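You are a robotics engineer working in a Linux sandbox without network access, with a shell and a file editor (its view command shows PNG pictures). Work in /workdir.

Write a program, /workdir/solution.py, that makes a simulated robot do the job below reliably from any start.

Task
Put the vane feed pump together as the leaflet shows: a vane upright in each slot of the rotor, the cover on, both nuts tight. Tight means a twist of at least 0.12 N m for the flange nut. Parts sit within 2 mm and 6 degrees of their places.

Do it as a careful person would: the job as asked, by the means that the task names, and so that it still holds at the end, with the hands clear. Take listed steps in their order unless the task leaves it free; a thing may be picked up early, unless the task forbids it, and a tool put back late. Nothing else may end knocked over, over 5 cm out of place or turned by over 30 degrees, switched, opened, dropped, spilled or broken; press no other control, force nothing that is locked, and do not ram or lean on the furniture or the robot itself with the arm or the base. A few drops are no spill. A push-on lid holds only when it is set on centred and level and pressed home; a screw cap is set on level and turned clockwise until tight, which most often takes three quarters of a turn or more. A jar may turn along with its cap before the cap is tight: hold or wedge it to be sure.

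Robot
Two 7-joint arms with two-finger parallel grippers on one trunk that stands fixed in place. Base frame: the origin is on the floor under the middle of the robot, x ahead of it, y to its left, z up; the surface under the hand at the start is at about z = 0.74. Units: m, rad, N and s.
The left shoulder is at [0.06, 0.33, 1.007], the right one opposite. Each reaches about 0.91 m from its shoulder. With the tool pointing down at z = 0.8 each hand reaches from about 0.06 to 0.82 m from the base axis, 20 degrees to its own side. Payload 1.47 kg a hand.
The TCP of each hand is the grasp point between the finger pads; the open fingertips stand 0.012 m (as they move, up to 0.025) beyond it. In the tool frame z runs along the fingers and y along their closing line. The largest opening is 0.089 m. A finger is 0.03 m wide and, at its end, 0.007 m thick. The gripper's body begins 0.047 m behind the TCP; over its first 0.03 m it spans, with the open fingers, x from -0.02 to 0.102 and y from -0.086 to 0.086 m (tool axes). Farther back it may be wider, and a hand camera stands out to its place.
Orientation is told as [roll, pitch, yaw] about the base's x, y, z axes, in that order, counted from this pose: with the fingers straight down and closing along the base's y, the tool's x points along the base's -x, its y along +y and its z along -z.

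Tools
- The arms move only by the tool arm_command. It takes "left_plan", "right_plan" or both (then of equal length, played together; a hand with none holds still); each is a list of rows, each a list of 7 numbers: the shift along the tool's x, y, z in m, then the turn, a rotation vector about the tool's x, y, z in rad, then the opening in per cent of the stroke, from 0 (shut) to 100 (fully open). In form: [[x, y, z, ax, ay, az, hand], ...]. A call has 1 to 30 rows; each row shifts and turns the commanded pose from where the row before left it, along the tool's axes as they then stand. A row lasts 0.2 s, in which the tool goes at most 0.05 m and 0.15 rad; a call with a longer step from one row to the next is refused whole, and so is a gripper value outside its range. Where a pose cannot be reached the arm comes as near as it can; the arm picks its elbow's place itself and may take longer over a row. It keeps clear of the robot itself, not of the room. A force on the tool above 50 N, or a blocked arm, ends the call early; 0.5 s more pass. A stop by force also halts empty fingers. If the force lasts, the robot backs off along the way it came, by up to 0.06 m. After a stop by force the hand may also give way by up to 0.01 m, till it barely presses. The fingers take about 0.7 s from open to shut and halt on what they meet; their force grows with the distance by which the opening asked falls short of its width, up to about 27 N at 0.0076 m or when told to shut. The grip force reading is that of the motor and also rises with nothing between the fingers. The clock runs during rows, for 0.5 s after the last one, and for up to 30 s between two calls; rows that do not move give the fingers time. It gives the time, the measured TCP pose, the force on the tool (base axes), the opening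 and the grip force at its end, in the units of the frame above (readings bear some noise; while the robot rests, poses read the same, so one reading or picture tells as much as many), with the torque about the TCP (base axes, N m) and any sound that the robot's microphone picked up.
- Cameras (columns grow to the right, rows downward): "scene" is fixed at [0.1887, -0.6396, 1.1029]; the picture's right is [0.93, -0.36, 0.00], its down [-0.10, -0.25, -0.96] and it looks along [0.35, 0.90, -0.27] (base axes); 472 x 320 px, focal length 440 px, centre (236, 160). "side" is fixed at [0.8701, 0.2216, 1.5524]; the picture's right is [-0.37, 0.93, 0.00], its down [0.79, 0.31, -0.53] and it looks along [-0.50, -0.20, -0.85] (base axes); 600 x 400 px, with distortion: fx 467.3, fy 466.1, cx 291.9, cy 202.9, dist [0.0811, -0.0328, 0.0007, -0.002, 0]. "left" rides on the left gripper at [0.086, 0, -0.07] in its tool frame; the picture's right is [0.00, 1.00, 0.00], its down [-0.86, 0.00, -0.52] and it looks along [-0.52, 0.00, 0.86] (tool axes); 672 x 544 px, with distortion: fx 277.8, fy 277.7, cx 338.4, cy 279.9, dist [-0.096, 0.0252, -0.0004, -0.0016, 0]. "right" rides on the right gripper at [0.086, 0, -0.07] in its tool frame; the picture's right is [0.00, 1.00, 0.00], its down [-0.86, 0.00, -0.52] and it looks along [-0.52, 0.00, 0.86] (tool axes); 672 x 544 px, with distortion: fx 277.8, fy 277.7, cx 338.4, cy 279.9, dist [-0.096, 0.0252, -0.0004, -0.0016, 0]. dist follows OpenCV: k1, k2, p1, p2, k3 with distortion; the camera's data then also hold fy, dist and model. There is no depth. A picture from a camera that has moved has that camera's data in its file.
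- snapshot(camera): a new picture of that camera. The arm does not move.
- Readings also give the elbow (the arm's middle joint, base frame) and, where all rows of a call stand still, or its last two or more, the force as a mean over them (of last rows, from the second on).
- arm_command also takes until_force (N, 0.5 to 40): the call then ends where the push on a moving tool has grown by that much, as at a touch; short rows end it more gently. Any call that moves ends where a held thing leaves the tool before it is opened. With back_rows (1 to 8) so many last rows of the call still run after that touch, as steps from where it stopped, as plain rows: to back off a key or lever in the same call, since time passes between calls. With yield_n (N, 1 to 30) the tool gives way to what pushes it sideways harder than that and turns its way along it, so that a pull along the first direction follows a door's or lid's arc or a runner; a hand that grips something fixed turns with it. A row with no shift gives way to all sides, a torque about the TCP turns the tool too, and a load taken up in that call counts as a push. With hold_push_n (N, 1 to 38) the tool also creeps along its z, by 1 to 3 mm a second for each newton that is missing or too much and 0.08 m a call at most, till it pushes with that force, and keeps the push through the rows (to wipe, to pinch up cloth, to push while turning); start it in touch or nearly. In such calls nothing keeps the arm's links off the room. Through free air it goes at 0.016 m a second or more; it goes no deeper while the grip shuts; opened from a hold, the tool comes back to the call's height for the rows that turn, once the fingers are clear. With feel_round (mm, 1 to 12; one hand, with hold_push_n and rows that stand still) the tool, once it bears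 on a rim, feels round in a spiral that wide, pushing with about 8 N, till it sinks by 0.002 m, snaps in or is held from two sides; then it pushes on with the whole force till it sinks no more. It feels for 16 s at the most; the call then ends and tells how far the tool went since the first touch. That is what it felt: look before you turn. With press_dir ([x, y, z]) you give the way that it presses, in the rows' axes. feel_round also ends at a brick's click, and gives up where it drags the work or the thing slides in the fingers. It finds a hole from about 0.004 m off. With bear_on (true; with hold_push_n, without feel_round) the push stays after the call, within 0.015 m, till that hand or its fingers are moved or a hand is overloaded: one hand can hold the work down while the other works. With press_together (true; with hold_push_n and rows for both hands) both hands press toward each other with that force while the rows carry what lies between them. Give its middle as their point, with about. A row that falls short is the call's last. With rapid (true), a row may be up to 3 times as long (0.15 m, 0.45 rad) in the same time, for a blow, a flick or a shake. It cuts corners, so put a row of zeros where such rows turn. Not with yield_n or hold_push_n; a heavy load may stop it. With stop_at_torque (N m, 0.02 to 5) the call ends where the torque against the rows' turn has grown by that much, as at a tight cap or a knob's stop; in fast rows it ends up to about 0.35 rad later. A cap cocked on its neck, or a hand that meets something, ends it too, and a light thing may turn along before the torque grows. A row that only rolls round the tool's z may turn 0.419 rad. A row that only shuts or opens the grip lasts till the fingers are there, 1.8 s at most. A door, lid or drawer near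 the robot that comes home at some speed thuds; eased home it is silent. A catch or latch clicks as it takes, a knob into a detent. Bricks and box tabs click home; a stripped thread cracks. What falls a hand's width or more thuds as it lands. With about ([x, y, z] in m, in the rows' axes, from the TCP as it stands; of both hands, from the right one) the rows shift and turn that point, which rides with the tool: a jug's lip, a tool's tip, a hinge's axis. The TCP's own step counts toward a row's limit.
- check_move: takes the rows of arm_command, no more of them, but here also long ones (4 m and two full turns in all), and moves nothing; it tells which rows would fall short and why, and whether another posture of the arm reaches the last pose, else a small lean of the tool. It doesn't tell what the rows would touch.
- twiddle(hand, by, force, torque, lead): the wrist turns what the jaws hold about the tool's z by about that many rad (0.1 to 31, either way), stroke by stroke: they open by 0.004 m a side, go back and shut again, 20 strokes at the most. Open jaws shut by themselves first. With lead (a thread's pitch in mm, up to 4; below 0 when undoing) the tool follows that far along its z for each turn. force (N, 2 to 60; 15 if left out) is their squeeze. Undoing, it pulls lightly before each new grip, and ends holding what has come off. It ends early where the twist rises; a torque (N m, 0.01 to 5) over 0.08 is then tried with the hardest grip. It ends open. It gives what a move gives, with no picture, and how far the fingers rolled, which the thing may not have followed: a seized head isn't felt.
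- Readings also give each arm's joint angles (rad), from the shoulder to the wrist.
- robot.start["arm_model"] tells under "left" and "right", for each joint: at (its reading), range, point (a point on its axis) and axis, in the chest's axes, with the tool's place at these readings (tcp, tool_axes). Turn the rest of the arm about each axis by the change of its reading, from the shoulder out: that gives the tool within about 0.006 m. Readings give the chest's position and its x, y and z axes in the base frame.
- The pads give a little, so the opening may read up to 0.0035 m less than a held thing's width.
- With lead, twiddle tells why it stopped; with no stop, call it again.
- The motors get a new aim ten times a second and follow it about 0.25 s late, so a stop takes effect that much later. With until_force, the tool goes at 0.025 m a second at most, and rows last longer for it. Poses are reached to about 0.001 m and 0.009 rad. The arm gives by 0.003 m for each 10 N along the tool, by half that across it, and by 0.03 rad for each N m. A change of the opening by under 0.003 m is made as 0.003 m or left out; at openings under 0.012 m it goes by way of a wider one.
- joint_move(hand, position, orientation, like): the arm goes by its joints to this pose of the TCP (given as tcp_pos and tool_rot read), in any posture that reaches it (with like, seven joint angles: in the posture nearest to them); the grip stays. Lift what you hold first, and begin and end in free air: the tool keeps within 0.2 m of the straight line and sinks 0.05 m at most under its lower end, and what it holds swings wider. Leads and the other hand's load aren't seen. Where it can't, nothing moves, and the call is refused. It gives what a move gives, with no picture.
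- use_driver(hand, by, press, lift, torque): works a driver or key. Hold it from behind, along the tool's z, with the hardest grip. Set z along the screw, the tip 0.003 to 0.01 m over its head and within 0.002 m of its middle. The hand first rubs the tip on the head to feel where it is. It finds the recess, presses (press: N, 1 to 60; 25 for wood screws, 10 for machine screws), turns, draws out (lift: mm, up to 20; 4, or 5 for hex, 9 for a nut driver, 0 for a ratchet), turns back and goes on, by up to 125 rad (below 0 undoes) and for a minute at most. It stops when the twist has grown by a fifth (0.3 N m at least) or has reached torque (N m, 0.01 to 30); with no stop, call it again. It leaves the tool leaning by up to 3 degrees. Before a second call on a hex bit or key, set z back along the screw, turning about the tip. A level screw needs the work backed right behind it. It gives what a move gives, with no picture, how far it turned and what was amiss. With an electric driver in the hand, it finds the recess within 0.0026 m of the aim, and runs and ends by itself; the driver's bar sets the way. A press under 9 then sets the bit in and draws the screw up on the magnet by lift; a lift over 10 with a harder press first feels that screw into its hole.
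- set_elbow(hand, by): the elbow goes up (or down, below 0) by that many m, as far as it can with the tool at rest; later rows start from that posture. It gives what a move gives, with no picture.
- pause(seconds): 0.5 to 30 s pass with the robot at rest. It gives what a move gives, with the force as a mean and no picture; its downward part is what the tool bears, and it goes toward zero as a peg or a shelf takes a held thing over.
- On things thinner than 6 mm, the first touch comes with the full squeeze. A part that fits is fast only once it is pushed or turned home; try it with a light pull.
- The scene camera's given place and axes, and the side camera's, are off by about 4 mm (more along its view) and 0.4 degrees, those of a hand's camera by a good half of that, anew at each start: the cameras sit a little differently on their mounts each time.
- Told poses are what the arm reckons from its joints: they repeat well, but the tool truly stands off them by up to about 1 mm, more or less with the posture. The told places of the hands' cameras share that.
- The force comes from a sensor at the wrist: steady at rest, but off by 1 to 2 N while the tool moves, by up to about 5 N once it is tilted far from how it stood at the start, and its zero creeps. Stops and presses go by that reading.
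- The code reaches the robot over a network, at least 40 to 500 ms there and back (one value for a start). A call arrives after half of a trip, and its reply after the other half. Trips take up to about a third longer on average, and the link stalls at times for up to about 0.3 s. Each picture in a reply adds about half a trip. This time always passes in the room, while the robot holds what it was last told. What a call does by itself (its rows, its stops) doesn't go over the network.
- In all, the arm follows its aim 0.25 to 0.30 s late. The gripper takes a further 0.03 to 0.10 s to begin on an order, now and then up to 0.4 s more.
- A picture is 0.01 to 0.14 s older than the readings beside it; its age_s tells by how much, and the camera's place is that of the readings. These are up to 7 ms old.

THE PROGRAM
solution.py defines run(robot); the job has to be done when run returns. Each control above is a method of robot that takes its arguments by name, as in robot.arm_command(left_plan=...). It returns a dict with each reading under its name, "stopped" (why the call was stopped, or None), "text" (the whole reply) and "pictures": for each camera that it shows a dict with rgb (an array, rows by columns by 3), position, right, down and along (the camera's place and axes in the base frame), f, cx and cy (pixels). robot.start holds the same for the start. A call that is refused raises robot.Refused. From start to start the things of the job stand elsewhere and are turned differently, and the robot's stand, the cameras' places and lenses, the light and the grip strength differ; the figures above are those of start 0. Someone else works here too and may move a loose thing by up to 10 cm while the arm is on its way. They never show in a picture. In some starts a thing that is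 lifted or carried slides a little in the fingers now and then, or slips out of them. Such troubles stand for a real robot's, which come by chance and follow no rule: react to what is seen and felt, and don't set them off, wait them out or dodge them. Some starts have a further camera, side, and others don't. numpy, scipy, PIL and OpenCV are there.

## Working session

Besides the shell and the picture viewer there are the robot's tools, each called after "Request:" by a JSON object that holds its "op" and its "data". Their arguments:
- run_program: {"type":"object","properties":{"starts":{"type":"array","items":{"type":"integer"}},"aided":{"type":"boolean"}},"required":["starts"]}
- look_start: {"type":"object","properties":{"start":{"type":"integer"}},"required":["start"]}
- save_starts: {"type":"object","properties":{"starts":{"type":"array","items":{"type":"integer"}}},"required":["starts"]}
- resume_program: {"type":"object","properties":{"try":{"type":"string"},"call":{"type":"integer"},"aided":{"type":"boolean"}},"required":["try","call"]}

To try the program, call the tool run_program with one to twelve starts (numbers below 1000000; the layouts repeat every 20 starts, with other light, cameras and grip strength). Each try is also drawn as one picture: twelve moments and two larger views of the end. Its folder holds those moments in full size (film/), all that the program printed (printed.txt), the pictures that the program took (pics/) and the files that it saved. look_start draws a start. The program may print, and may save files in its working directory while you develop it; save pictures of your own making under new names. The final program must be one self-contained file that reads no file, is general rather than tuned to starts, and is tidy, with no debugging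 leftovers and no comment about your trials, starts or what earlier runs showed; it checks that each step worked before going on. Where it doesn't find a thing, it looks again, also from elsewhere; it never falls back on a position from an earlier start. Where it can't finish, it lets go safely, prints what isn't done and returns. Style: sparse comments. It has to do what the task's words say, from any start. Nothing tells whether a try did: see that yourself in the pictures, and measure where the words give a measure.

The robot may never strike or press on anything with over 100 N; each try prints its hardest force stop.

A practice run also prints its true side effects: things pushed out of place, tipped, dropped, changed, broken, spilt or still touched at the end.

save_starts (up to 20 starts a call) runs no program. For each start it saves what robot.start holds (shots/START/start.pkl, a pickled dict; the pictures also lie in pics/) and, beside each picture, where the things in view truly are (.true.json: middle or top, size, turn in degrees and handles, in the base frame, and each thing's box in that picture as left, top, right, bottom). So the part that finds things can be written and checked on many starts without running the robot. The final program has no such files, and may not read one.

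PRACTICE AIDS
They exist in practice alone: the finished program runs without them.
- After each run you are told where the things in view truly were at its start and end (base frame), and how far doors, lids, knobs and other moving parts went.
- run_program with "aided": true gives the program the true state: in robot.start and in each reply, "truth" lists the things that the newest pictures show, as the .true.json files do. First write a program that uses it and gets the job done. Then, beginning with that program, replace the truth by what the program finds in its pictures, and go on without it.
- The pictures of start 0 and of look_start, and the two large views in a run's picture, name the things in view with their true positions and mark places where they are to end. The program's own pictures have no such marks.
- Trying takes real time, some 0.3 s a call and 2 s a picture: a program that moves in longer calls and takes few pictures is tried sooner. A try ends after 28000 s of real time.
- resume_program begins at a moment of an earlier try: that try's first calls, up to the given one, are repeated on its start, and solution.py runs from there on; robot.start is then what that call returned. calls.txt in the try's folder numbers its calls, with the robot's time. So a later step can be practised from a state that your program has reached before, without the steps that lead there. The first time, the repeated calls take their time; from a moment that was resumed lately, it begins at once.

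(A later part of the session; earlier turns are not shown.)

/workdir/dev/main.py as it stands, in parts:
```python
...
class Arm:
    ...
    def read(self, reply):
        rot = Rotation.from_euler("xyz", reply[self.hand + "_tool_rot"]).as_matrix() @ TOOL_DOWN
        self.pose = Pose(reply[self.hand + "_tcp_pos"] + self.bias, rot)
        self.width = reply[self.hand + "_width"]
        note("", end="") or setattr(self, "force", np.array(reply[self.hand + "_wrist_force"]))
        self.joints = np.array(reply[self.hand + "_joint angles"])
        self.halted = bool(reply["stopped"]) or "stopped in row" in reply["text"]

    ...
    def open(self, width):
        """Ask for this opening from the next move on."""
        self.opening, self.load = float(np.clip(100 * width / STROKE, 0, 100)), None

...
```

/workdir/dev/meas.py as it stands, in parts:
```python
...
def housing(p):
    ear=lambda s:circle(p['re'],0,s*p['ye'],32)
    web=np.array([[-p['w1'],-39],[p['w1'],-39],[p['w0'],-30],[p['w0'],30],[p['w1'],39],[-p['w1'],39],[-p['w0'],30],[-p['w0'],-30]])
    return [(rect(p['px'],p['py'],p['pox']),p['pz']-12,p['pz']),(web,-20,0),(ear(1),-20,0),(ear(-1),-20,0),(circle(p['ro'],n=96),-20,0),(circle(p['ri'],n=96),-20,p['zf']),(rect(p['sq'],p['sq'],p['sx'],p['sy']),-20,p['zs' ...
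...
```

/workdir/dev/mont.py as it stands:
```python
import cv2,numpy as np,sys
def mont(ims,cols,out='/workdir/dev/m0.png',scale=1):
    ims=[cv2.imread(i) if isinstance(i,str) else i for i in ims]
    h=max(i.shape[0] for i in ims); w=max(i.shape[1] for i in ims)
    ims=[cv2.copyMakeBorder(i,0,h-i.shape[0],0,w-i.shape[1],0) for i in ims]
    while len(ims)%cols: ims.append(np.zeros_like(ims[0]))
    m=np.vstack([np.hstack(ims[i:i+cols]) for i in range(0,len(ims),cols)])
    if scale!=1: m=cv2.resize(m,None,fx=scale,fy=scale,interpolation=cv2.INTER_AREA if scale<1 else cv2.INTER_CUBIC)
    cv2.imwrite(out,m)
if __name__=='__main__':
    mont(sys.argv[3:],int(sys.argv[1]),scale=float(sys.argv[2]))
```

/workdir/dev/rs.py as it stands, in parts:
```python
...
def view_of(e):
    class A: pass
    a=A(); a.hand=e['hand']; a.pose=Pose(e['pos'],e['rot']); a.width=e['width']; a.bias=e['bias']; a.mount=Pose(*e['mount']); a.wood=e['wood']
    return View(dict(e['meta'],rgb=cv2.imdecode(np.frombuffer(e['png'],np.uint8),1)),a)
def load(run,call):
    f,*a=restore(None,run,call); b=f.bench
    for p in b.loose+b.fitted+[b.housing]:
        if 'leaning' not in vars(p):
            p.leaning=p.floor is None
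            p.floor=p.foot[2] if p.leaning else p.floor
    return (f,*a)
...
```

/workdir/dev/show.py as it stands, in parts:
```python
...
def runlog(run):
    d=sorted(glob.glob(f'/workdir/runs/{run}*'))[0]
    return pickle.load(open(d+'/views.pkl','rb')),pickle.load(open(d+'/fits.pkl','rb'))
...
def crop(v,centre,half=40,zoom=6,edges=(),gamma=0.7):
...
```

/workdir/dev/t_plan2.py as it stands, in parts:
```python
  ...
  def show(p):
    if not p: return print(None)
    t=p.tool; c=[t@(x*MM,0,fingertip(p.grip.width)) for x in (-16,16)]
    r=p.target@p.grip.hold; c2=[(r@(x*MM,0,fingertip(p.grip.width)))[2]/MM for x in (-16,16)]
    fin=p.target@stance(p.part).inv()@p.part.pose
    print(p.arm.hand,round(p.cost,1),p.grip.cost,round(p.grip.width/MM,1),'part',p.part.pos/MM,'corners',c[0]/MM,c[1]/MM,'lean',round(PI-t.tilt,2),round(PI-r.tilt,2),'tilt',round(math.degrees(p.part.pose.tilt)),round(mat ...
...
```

Request:
{"op": "run_program", "data": {"starts": [37,35,2,14]}}

```text
start 37: the program ran to its end; ended at 725 s after 410 calls; force stops 0; side effects: none; picture: runs/020_start37/film.png
truly, at the start (base frame, m): liner ring middle [0.489, 0.217, 0.761], turned -136.0 degrees; slotted rotor middle [0.402, 0.234, 0.761], turned 95.0 degrees; bronze vane middle [0.631, 0.028, 0.749], turned 36.0 degrees; bronze vane middle [0.381, 0.118, 0.749], turned -121.0 degrees; bronze vane middle [0.528, -0.119, 0.761], turned 72.0 degrees; bronze vane middle [0.57, -0.131, 0.761], turned -161.0 degrees; feed pump cover middle [0.407, 0.018, 0.77], turned 65.0 degrees; flange nut middle [0.385, -0.119, 0.748], turned 76.0 degrees; flange nut middle [0.445, -0.15, 0.748], turned 88.0 degrees; brown carton left bottom flap middle [0.425, -0.245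, 0.748], turned to 0.0 degrees (shut 90.0, open 0.0); brown carton left wall middle [0.51, -0.245, 0.748], turned to 2.0 degrees (shut 90.0, open 0.0); brown carton front bottom flap middle [0.421, -0.275, 0.742], turned to 0.0 degrees (shut 90.0, open 0.0); brown carton middle [0.51, -0.275, 0.742], turned -90.0 degrees; brown carton left top flap middle [0.595, -0.245, 0.748], turned to 0.0 degrees (shut 90.0, open 0.0); brown carton front top flap middle [0.599, -0.275, 0.742], turned to 0.0 degrees (shut 90.0, open 0.0); brown carton back bottom flap middle [0.421, -0.425, 0.751], turned to 0.0 degrees (shut 90.0, open 0.0)
truly, at the end (base frame, m): liner ring middle [0.544, 0.075, 0.811], turned -157.0 degrees; slotted rotor middle [0.547, 0.075, 0.811], turned 91.0 degrees; bronze vane middle [0.63, 0.044, 0.746], turned 47.0 degrees; bronze vane middle [0.548, 0.089, 0.811], turned -89.0 degrees; bronze vane middle [0.548, 0.061, 0.811], turned 89.0 degrees; bronze vane middle [0.534, 0.075, 0.811], turned 180.0 degrees; feed pump cover middle [0.407, 0.018, 0.77], turned 65.0 degrees; flange nut middle [0.385, -0.119, 0.748], turned 76.0 degrees; flange nut middle [0.445, -0.15, 0.748], turned 88.0 degrees; brown carton back bottom flap middle [0.421, -0.425, 0.751], turned to 0.0 degrees (shut 90.0, open 0.0); brown carton front bottom flap middle [0.421, -0.275, 0.742], turned to 0.0 degrees (shut 90.0, open 0.0); brown carton left bottom flap middle [0.425, -0.245, 0.748], turned to 0.0 degrees (shut 90.0, open 0.0); folded grey t-shirt middle [0.523, 0.451, 0.769], turned -89.0 degrees; brown carton back wall middle [0.51, -0.425, 0.751], turned to 178.0 degrees (shut 90.0, open 0.0); brown carton middle [0.51, -0.275, 0.742], turned -90.0 degrees;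 brown carton left wall middle [0.51, -0.245, 0.748], turned to 2.0 degrees (shut 90.0, open 0.0)
truly, parts that move: brown carton left bottom flap turns from 90 (shut) to 0 (open) degrees: 0 at the start, 0 to 0 on the way, 0 at the end; brown carton left wall turns from 90 (shut) to 0 (open) degrees: 2 at the start, 2 to 2 on the way, 2 at the end; brown carton front bottom flap turns from 90 (shut) to 0 (open) degrees: 0 at the start, 0 to 0 on the way, 0 at the end; brown carton left top flap turns from 90 (shut) to 0 (open) degrees: 0 at the start, 0 to 0 on the way, 0 at the end; brown carton front top flap turns from 90 (shut) to 0 (open) degrees: 0 at the start, 0 to 0 on the way, 0 at the end; brown carton back bottom flap turns from 90 (shut) to 0 (open) degrees: 0 at the start, 0 to 0 on the way, 0 at the end; brown carton back wall turns from 90 (shut) to 0 (open) degrees: 178 at the start, 178 to 178 on the way, 178 at the end
TROUBLE Trouble('the vane does not go in') fit a vane, fit a vane, fit a cover, fit a flange nut, fit a flange nut, tighten a flange nut, tighten a flange nut
{'SLIP': 5, 'DROP': 5, 'not there': 2, 'gone': 2, 'plan_stand': 3, 'after all': 2, 'straighten': 2}

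start 35: the program ran to its end; ended at 203 s after 103 calls; force stops 0; side effects: none; picture: runs/020_start35/film.png
truly, at the start (base frame, m): liner ring middle [0.517, 0.104, 0.761], turned -32.0 degrees; slotted rotor middle [0.43, 0.101, 0.761], turned 83.0 degrees; bronze vane middle [0.281, 0.051, 0.749], turned -31.0 degrees; bronze vane middle [0.529, -0.03, 0.749], turned -173.0 degrees; bronze vane middle [0.284, 0.167, 0.743], turned 64.0 degrees; bronze vane middle [0.347, -0.123, 0.761], turned 68.0 degrees; feed pump cover middle [0.438, -0.174, 0.77], turned 28.0 degrees; flange nut middle [0.328, -0.074, 0.758], turned 28.0 degrees; flange nut middle [0.368, 0.139, 0.758], turned 41.0 degrees; feed pump housing middle [0.445, -0.025, 0.795], turned -90.0 degrees; folded grey t-shirt middle [0.423, 0.351, 0.769], turned -89.0 degrees; short job board middle [0.41, -0.025, 0.746], turned -90.0 degrees; folded grey t-shirt middle [0.441, 0.356, 0.749], turned -91.0 degrees; brown carton left wall middle [0.41, -0.345, 0.748], turned to 2.0 degrees (shut 90.0, open 0.0); brown carton left top flap middle [0.495, -0.345, 0.748], turned to 0.0 degrees (shut 90.0, open 0.0); brown carton left bottom flap middle [0.325, -0.345, 0.748], turned to 0.0 degrees (shut 90.0, open 0.0)
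truly, at the end (base frame, m): liner ring middle [0.446, -0.025, 0.811], turned -45.0 degrees; slotted rotor middle [0.448, -0.025, 0.811], turned -1.0 degrees; bronze vane middle [0.281, 0.051, 0.749], turned -31.0 degrees; bronze vane middle [0.529, -0.03, 0.749], turned -173.0 degrees; bronze vane middle [0.284, 0.167, 0.743], turned 64.0 degrees; bronze vane middle [0.347, -0.123, 0.761], turned 68.0 degrees; feed pump cover middle [0.438, -0.174, 0.77], turned 28.0 degrees; flange nut middle [0.328, -0.074, 0.758], turned 28.0 degrees; flange nut middle [0.368, 0.139, 0.758], turned 41.0 degrees; folded grey t-shirt middle [0.423, 0.351, 0.769], turned -89.0 degrees; brown carton left bottom flap middle [0.325, -0.345, 0.748], turned to 0.0 degrees (shut 90.0, open 0.0); brown carton front bottom flap middle [0.321, -0.375, 0.742], turned to 0.0 degrees (shut 90.0, open 0.0); brown carton left wall middle [0.41, -0.345, 0.748], turned to 2.0 degrees (shut 90.0, open 0.0); folded grey t-shirt middle [0.441, 0.356, 0.749], turned -91.0 degrees; brown carton middle [0.41, -0.375, 0.742], turned -90.0 degrees; brown carton back bottom flap middle [0.321, -0.525, 0.751], turned to 0.0 degrees (shut 90.0, open 0.0)
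truly, parts that move: brown carton left wall turns from 90 (shut) to 0 (open) degrees: 2 at the start, 2 to 2 on the way, 2 at the end; brown carton left top flap turns from 90 (shut) to 0 (open) degrees: 0 at the start, 0 to 0 on the way, 0 at the end; brown carton left bottom flap turns from 90 (shut) to 0 (open) degrees: 0 at the start, 0 to 0 on the way, 0 at the end; brown carton front bottom flap turns from 90 (shut) to 0 (open) degrees: 0 at the start, 0 to 0 on the way, 0 at the end; brown carton front top flap turns from 90 (shut) to 0 (open) degrees: 0 at the start, 0 to 0 on the way, 0 at the end; brown carton back bottom flap turns from 90 (shut) to 0 (open) degrees: 0 at the start, 0 to 0 on the way, 0 at the end
TROUBLE Trouble('the rotor does not go in') fit a rotor, fit a vane, fit a vane, fit a vane, fit a vane, fit a cover, fit a flange nut, fit a flange nut, tighten a flange nut, tighten a flange nut
{'SLIP': 1, 'DROP': 1, 'not there': 19, 'plan_shift': 19, 'straighten': 1}

start 2: the program ran to its end; ended at 138 s after 71 calls; force stops 0; side effects: none; picture: runs/020_start2/film.png
truly, at the start (base frame, m): liner ring middle [0.562, 0.132, 0.761], turned 123.0 degrees; slotted rotor middle [0.385, 0.063, 0.761], turned -138.0 degrees; bronze vane middle [0.372, 0.111, 0.761], turned 125.0 degrees; bronze vane middle [0.394, -0.234, 0.761], turned -134.0 degrees; bronze vane middle [0.333, 0.037, 0.749], turned -95.0 degrees; bronze vane middle [0.342, -0.025, 0.749], turned -169.0 degrees; feed pump cover middle [0.528, -0.21, 0.77], turned -177.0 degrees; flange nut middle [0.356, 0.16, 0.758], turned -3.0 degrees; flange nut middle [0.477, 0.13, 0.758], turned 52.0 degrees; feed pump housing middle [0.495, -0.025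, 0.795], turned -90.0 degrees; short job board middle [0.46, -0.025, 0.746], turned -90.0 degrees; brown carton left wall middle [0.46, -0.345, 0.748], turned to 2.0 degrees (shut 90.0, open 0.0); brown carton left bottom flap middle [0.375, -0.345, 0.748], turned to 0.0 degrees (shut 90.0, open 0.0); folded grey t-shirt middle [0.473, 0.351, 0.769], turned -89.0 degrees; brown carton left top flap middle [0.545, -0.345, 0.748], turned to 0.0 degrees (shut 90.0, open 0.0); brown carton middle [0.46, -0.375, 0.742], turned -90.0 degrees
truly, at the end (base frame, m): liner ring middle [0.495, -0.025, 0.811], turned 103.0 degrees; slotted rotor middle [0.385, 0.063, 0.761], turned -138.0 degrees; bronze vane middle [0.372, 0.111, 0.761], turned 125.0 degrees; bronze vane middle [0.394, -0.234, 0.761], turned -134.0 degrees; bronze vane middle [0.333, 0.037, 0.749], turned -95.0 degrees; bronze vane middle [0.342, -0.025, 0.749], turned -169.0 degrees; feed pump cover middle [0.528, -0.21, 0.77], turned -177.0 degrees; flange nut middle [0.356, 0.16, 0.758], turned -3.0 degrees; flange nut middle [0.477, 0.13, 0.758], turned 52.0 degrees; brown carton left bottom flap middle [0.375, -0.345, 0.748], turned to 0.0 degrees (shut 90.0, open 0.0); brown carton front bottom flap middle [0.371, -0.375, 0.742], turned to 0.0 degrees (shut 90.0, open 0.0); folded grey t-shirt middle [0.473, 0.351, 0.769], turned -89.0 degrees; brown carton left wall middle [0.46, -0.345, 0.748], turned to 2.0 degrees (shut 90.0, open 0.0); brown carton middle [0.46, -0.375, 0.742], turned -90.0 degrees; folded grey t-shirt middle [0.491, 0.356, 0.749], turned -91.0 degrees; brown carton back bottom flap middle [0.371, -0.525, 0.751], turned to 0.0 degrees (shut 90.0, open 0.0)
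truly, parts that move: brown carton left wall turns from 90 (shut) to 0 (open) degrees: 2 at the start, 2 to 2 on the way, 2 at the end; brown carton left bottom flap turns from 90 (shut) to 0 (open) degrees: 0 at the start, 0 to 0 on the way, 0 at the end; brown carton left top flap turns from 90 (shut) to 0 (open) degrees: 0 at the start, 0 to 0 on the way, 0 at the end; brown carton front bottom flap turns from 90 (shut) to 0 (open) degrees: 0 at the start, 0 to 0 on the way, 0 at the end; brown carton front top flap turns from 90 (shut) to 0 (open) degrees: 0 at the start, 0 to 0 on the way, 0 at the end; brown carton back bottom flap turns from 90 (shut) to 0 (open) degrees: 0 at the start, 0 to 0 on the way, 0 at the end
TROUBLE Trouble('the liner ring cannot be gripped where it lies') fit a liner ring, fit a rotor, fit a vane, fit a vane, fit a vane, fit a vane, fit a cover, fit a flange nut, fit a flange nut, tighten a flange nut, tighten a flange nut
{'SLIP': 3, 'DROP': 3, 'straighten': 2}

start 14: the program ran to its end; ended at 208 s after 103 calls; force stops 0; side effects: none; picture: runs/020_start14/film.png
truly, at the start (base frame, m): liner ring middle [0.515, 0.06, 0.761], turned -90.0 degrees; slotted rotor middle [0.446, 0.098, 0.761], turned -13.0 degrees; bronze vane middle [0.58, -0.27, 0.749], turned 111.0 degrees; bronze vane middle [0.338, -0.022, 0.749], turned -44.0 degrees; bronze vane middle [0.38, -0.143, 0.761], turned 112.0 degrees; bronze vane middle [0.412, -0.194, 0.761], turned 109.0 degrees; feed pump cover middle [0.52, -0.215, 0.77], turned -90.0 degrees; flange nut middle [0.357, -0.081, 0.758], turned -22.0 degrees; flange nut middle [0.404, -0.267, 0.758], turned 173.0 degrees; brown carton left bottom flap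 middle [0.375, -0.395, 0.748], turned to 0.0 degrees (shut 90.0, open 0.0); brown carton left wall middle [0.46, -0.395, 0.748], turned to 2.0 degrees (shut 90.0, open 0.0); brown carton front bottom flap middle [0.371, -0.425, 0.742], turned to 0.0 degrees (shut 90.0, open 0.0); brown carton middle [0.46, -0.425, 0.742], turned -90.0 degrees; brown carton left top flap middle [0.545, -0.395, 0.748], turned to 0.0 degrees (shut 90.0, open 0.0); brown carton front top flap middle [0.549, -0.425, 0.742], turned to 0.0 degrees (shut 90.0, open 0.0); brown carton back bottom flap middle [0.371, -0.575, 0.751], turned to 0.0 degrees (shut 90.0, open 0.0)
truly, at the end (base frame, m): liner ring middle [0.494, -0.075, 0.811], turned -108.0 degrees; slotted rotor middle [0.493, -0.075, 0.822], turned -90.0 degrees; bronze vane middle [0.58, -0.27, 0.749], turned 111.0 degrees; bronze vane middle [0.338, -0.022, 0.749], turned -44.0 degrees; bronze vane middle [0.38, -0.143, 0.761], turned 112.0 degrees; bronze vane middle [0.412, -0.194, 0.761], turned 109.0 degrees; feed pump cover middle [0.52, -0.215, 0.77], turned -90.0 degrees; flange nut middle [0.357, -0.081, 0.758], turned -22.0 degrees; flange nut middle [0.404, -0.267, 0.758], turned 173.0 degrees; brown carton left bottom flap middle [0.375, -0.395, 0.748], turned to 0.0 degrees (shut 90.0, open 0.0); brown carton front bottom flap middle [0.371, -0.425, 0.742], turned to 0.0 degrees (shut 90.0, open 0.0); folded grey t-shirt middle [0.474, 0.301, 0.769], turned -89.0 degrees; brown carton left wall middle [0.46, -0.395, 0.748], turned to 2.0 degrees (shut 90.0, open 0.0); folded grey t-shirt middle [0.491, 0.306, 0.749], turned -91.0 degrees; brown carton middle [0.46, -0.425, 0.742], turned -90.0 degrees; brown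 carton back bottom flap middle [0.371, -0.575, 0.751], turned to 0.0 degrees (shut 90.0, open 0.0)
truly, parts that move: brown carton left bottom flap turns from 90 (shut) to 0 (open) degrees: 0 at the start, 0 to 0 on the way, 0 at the end; brown carton left wall turns from 90 (shut) to 0 (open) degrees: 2 at the start, 2 to 2 on the way, 2 at the end; brown carton front bottom flap turns from 90 (shut) to 0 (open) degrees: 0 at the start, 0 to 0 on the way, 0 at the end; brown carton left top flap turns from 90 (shut) to 0 (open) degrees: 0 at the start, 0 to 0 on the way, 0 at the end; brown carton front top flap turns from 90 (shut) to 0 (open) degrees: 0 at the start, 0 to 0 on the way, 0 at the end; brown carton back bottom flap turns from 90 (shut) to 0 (open) degrees: 0 at the start, 0 to 0 on the way, 0 at the end
TROUBLE Trouble('the rotor does not go in') fit a rotor, fit a vane, fit a vane, fit a vane, fit a vane, fit a cover, fit a flange nut, fit a flange nut, tighten a flange nut, tighten a flange nut
{'SLIP': 1, 'DROP': 1, 'not there': 19, 'plan_shift': 19, 'straighten': 1}
```

```bash
cd /workdir/dev; for s in 35 14; do ./lg 020_start$s DROP 16 | cut -c1-170; echo; done; ./lg 020_start2 'DROP|spot|try|fit |RING' | tail -22 | cut -c1-170; echo;  ./lg 020_start37 'DROP|spot|VANE|all|gone|there|part|gripped' | sed -n '10,200p' | cut -c1-130 | head -70
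```

```text
<58> DROP [447.63 -23.84 883.]
 SLIP [446.72 -23.73 864.55]
<60>[v16][v17] fit rotor [478. 24. 772.5] 2 0.36 0.7 360
 try rotor (0, 18, 7) [478. 24.] 0.75330466 0.7
 spot rotor [477.15 32.35 772.81] 67.04 0.7 True
<64>ROTOR plan_shift left [477.15 32.35 772.81] tilt 67 cost 5.44 grip 4.05 lift 0.0
<64>[v18] not there [-0.14 0.77 0.74 0.62 4.79 4.3] 0.23
 fit rotor [480. -72. 772.5] 1 0.32 0.73 360
 try rotor (0, 18, 7) [480. -72.] 0.6789054 0.63
 spot rotor [480.34 -68.66 786.09] 52.55 0.63 True
<66>ROTOR plan_shift left [480.34 -68.66 786.09] tilt 53 cost 4.76 grip 3.2 lift 0.0
<66>[v19] not there [-0.43 -3.19 2. -2.51 4.18 -1.33] 0.16
 fit rotor [478. 24. 772.5] 1 0.38 0.81 360
 try rotor (0, 18, 7) [478. 24.] 0.77381223 0.71
 spot rotor [479.24 31.39 772.8] 59.95 0.71 True
<68>ROTOR plan_shift left [479.24 31.39 772.8] tilt 60 cost 4.99 grip 4.6 lift 0.0

<58> DROP [497.46 -74.66 892.]
 SLIP [497.22 -74.31 890.8]
<59>[v16][v17] fit rotor [526. -26. 772.5] 2 0.35 0.79 315
 try rotor (0, 18, 7) [526. -26.] 0.60041887 0.79
 spot rotor [522.97 -19.07 772.75] 68.06 0.79 True
<63>ROTOR plan_shift left [522.97 -19.07 772.75] tilt 68 cost 7.41 grip 6.0 lift 0.0
<63>[v18] not there [-0.4 1.72 3.11 -4.06 3.3 -0.41] 0.26
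 fit rotor [530. -122. 772.5] 1 0.44 0.86 360
 try rotor (0, 18, 7) [530. -122.] 0.69623727 0.76
 spot rotor [529.51 -119.03 786.24] 55.84 0.76 True
<65>ROTOR plan_shift right [529.51 -119.03 786.24] tilt 56 cost 5.39 grip 3.2 lift 0.0
<65>[v19] not there [1.23 -2.35 2.35 -4.38 0.63 2.98] 0.12
 fit rotor [528. -28. 772.5] 1 0.26 0.84 360
 try rotor (0, 18, 7) [528. -28.] 0.6013819 0.74
 spot rotor [521.45 -27.45 786.56] 60.34 0.74 True
<68>ROTOR plan_shift right [521.45 -27.45 786.56] tilt 60 cost 7.3 grip 6.0 lift 0.0

 spot vane [371.46 112.35 760.83] 0.01 0.78 False
 try vane (0, 4.5, 7) [394. -232.] 0.8268505 0.89
 spot vane [393.61 -233.66 760.84] 0.0 0.89 False
 try vane (0, 4.5, 7) [342. -24.] 0.689086 0.81
 spot vane [341.52 -23.91 748.95] 0.01 0.81 False
 try vane (0, 4.5, 7) [332. 38.] 0.61640203 0.85
 spot vane [332.56 38.08 748.93] 0.01 0.85 False
<24>LINER RING plan_fit left [561.72 133.57 760.2] tilt 0 cost 0.37 grip 0.0 lift 0.0
<36> DROP [513.86 20.87 892.]
<37>[v12][v13] try liner ring (22, 27, 7) [632. 68.] 0.7284468 0.79
 spot liner ring [628.43 65.93 748.3] 0.01 0.79 False
<41>LINER RING plan_fit left [628.43 65.93 748.3] tilt 0 cost 0.94 grip 0.0 lift 0.0
 DROP [627.91 66.49 855.39]
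<51>[v16][v17] try liner ring (22, 27, 7) [630. 66.] 0.7312151 0.85
 spot liner ring [629.74 64.24 748.32] 0.01 0.85 False
<55>LINER RING plan_fit left [629.74 64.24 748.32] tilt 0 cost 0.93 grip 0.0 lift 0.0
<65> DROP [503.74 -18.36 891.82]
<66>[v20][v21] fit liner ring [518. -8. 817.] 2 0.33 0.25 50
 try liner ring (22, 27, 7) [518. -8.] 0.25203526 0.33
 fit liner ring [496. -26. 822.8] 2 0.44 0.68 55
 try liner ring (22, 27, 12) [496. -26.] 0.58151835 0.68
 spot liner ring [487.6 -26.39 784.76] 26.69 0.68 True

 at part [-0.21 0.35 0.48 0.03 0.05 0.18] False
 gripped 54.1 54.0 [-0.1 0.1 0.2]
 DROP [544.68 76.08 845.58]
 at part [0.05 0.72 0.71 -0.01 0.04 -0.09] False
 gripped 38.4 38.6 [-0.6 -0.3 0.6]
<70>VANE plan_fit left [528.03 -118.61 760.7] tilt 0 cost 1.1 grip 0.0 lift 8.11
 at part [0.84 0.41 0.59 -0.18 -0.12 -0.23] False
 gripped 6.1 6.0 [-0.2 -0.5 0.3]
<80> DROP [547.32 63.85 882.93]
 spot vane [546.94 61.22 819.75] 11.34 0.81 True
<86>VANE plan_fit left [546.94 61.22 819.75] tilt 11 cost 1.86 grip 1.5 lift 5.11
 flat after all [547.02 64.27 825.51] 0.58
<91>VANE plan_fit right [570.2 -130.23 760.68] tilt 0 cost 2.6 grip 0.3 lift 8.11
 at part [-0.36 -0.39 0.91 -0.17 -0.11 0.11] False
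 gripped 6.1 6.0 [-0.3 0.1 0.5]
<119>VANE plan_stand right [547.02 64.27 825.51] tilt 90 cost 0.48 grip 0 lift 0.0
 at part [0.12 -0.83 1.14 0.29 0. 0.01] False
 gripped 0.0 6.0 [-0.1 0.1 0.6]
<130>VANE plan_stand right [547.57 71.6 825.33] tilt 90 cost 0.56 grip 0 lift 0.0
 at part [0.12 -0.36 1.32 0. 0.23 -0.35] False
 gripped 0.0 6.0 [-0.1 -0.2 0.7]
<141>VANE plan_fit right [380.69 118.37 748.95] tilt 0 cost 3.59 grip 2.0 lift 8.11
 at part [-0.81 -0.51 1.47 0.1 0. -0.09] False
 gripped 6.1 6.0 [-0.6 -0.1 0.6]
 DROP [428.55 105.09 892.]
<152>[v34][v35] gone vane [547.35 76.21 826.62]
 spot vane [425.58 119.57 760.73] 0.0 0.8 False
<156>VANE plan_fit right [425.58 119.57 760.73] tilt 0 cost 1.33 grip 0.0 lift 8.11
 at part [-0.53 -0.57 1.38 0.12 -0.11 -0.2] False
 gripped 6.1 6.0 [0. -0.5 0.9]
 DROP [433.35 112.97 892.]
 spot vane [418.08 125.09 754.73] 90.0 0.72 False
 spot vane [547.89 55.49 818.58] 113.34 0.57 True
<171>VANE plan_stand right [418.08 125.09 754.73] tilt 90 cost 0.61 grip 0 lift 0.0
 at part [0.12 -0.38 1.53 -0.11 0. -0.17] False
 gripped 11.6 11.0 [-0.2 -0.6 0.9]
<192>VANE plan_fit left [537.93 84.71 829.] tilt 0 cost 2.99 grip 0.5 lift 8.11
 at part [-0.3 1.19 1.28 -0.12 -0.17 -0.02] False
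 gripped 6.1 6.0 [0.2 -0.8 -0.6]
<217>VANE plan_fit left [631.03 28.32 748.97] tilt 0 cost 3.87 grip 1.5 lift 5.35
 gone vane [547.89 55.49 818.58]
 at part [0.44 0.88 0.26 -0.01 0.11 -0.12] False
 gripped 6.1 6.0 [0.3 -1. 0.1]
 DROP [620.38 39.71 892.]
 spot vane [629.46 44.52 745.5] 90.0 0.84 False
 spot vane [547.93 60.86 828.29] 0.0 0.68 False
<232>VANE plan_fit left [547.93 60.86 828.29] tilt 0 cost 2.93 grip 0.0 lift 8.11
 at part [0.72 0.36 -0.19 0.11 0. -0.06] False
 gripped 0.0 6.0 [0. -0.8 -0.3]
<242>VANE plan_fit left [547.72 62.27 828.68] tilt 0 cost 5.03 grip 0.5 lift 8.11
 at part [-0.62 -0.53 0.33 0.11 -0.11 0.32] False
 gripped 0.0 6.0 [0.1 -1.1 -0.2]
<252>VANE plan_fit right [547.29 60.15 828.5] tilt 0 cost 6.86 grip 0.5 lift 8.11
 at part [-1.35 1.01 0.92 -0.28 -0.4 0.19] False
 gripped 0.0 6.0 [-0.4 -0.8 0.8]
<263>VANE plan_fit left [547.85 62.56 828.21] tilt 0 cost 10.34 grip 3.3 lift 8.0
[v57] not there [-0.01 -1.14 -0.08 -0. 0. -0.59] 0.34
 spot vane [550.78 61.78 820.09] 15.23 0.85 True
<268>VANE plan_fit left [550.78 61.78 820.09] tilt 15 cost 11.7 grip 7.0 lift 5.0
<273>VANE plan_fit left [548.07 61.61 819.42] tilt 18 cost 14.37 grip 4.8 lift 5.0
 at part [0.21 -0.32 0.29 -0.01 -0.02 0.06] False
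 gripped 0.0 11.0 [0.2 -0.9 -0.3]
<284>VANE plan_fit left [548.6 61.63 819.71] tilt 12 cost 14.56 grip 1.5 lift 5.11
 flat after all [547.86 66.38 829.01] 0.8
<289>VANE plan_fit left [547.86 66.38 829.01] tilt 0 cost 8.26 grip 2.0 lift 8.11
 at part [-0.35 0.22 0.33 -0. -0.11 0.24] False
 gripped 0.0 6.0 [-0.1 -1. -0.4]
<299>VANE plan_fit right [547.26 62.85 829.4] tilt 0 cost 15.52 grip 0.0 lift 8.11
 at part [-0.39 2.12 0.01 -0.29 -0.29 -0.24] False
 gripped 0.0 6.0 [-0.9 -0.5 1.]
```

```bash
cd /workdir/runs; for d in 01*; do if [ -f $d/log.txt ]; then grep -H -B4 'left the tool' $d/log.txt | grep -E 'left the tool|gripped|plan' | cut -c1-150; fi; done | head -40; head -5 017_start32/calls.txt | cut -c1-200; sed -n 225,233p 017_start32/calls.txt | cut -c1-160
```

```text
014_start7/log.txt-  gripped 38.4 38.6 [0.1 0.3 0.6]
014_start7/log.txt:<53>  !54 arm_command {'stopped': 'stopped in row 7 (left hand): the held thing left the tool; the commanded pose is now the measur
015_start27/log.txt-  gripped 21.9 22.0 [-0.3  0.1  0.2]
015_start27/log.txt:  !186 arm_command {'stopped': 'stopped in row 3 (left hand): the held thing left the tool; the commanded pose is now the measured
015_start32/log.txt-  gripped 5.9 6.0 [-0.1 -0.5 -0.4]
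015_start32/log.txt:<121>  !122 arm_command {'stopped': 'stopped in row 5 (left hand): the held thing left the tool; the commanded pose is now the mea
015_start32/log.txt-  gripped 11.5 11.0 [ 0.2 -0.7 -0.6]
015_start32/log.txt:<143>  !144 arm_command {'stopped': 'stopped in row 4 (left hand): the held thing left the tool; the commanded pose is now the mea
015_start32/log.txt-  gripped 11.2 11.0 [ 0.1 -0.8 -0.4]
015_start32/log.txt:  !162 arm_command {'stopped': 'stopped in row 3 (left hand): the held thing left the tool; the commanded pose is now the measured
015_start35/log.txt-  gripped 11.5 11.0 [-0.6  0.1  0.7]
015_start35/log.txt:<164>  !166 joint_move {'stopped': 'stopped (right hand): the held thing left the tool; the commanded pose is now the measured one
016_start37/log.txt:[v5]  !236 arm_command {'stopped': 'stopped in row 2 (right hand): the held thing left the tool; the commanded pose is now the mea
017_start32/log.txt-  gripped 22.0 22.0 [-0.3 -0.1 -0.1]
017_start32/log.txt:<230>  !231 arm_command {'stopped': 'stopped in row 5 (right hand): the held thing left the tool; the commanded pose is now the me
1 4.0 s arm_command
2 5.7 s arm_command
3 6.0 s snapshot
4 8.1 s arm_command
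5 8.3 s snapshot
225 410.0 s snapshot
226 411.9 s arm_command
227 414.7 s arm_command
228 416.1 s arm_command
229 417.4 s arm_command
230 418.8 s arm_command
231 420.4 s arm_command
232 423.6 s arm_command
233 423.8 s snapshot
```

```bash
cd /workdir/dev; cat > t1.py <<'E'
exec(open('rs.py').read())
import show, mont
ims=[]
for run,ks in (('020_start35',(16,17,0)),('020_start14',(16,17,18)),('020_start2',(20,21,0))):
    L,F=runlog(run); f,*_=load(run,24 if run!='020_start35' else 24) if 0 else load(run,min(pickle.load(open(sorted(__import__('glob').glob(f'/workdir/runs/{run}*/checks.pkl'))[0],'rb'))))
    for k in ks: ims.append(show.crop(view_of(L[k]),f.bench.housing.pos-(0,0,0.015),110,400/220))
mont.mont(ims,3)
E
python3 t1.py
```

```text
(no output)
```

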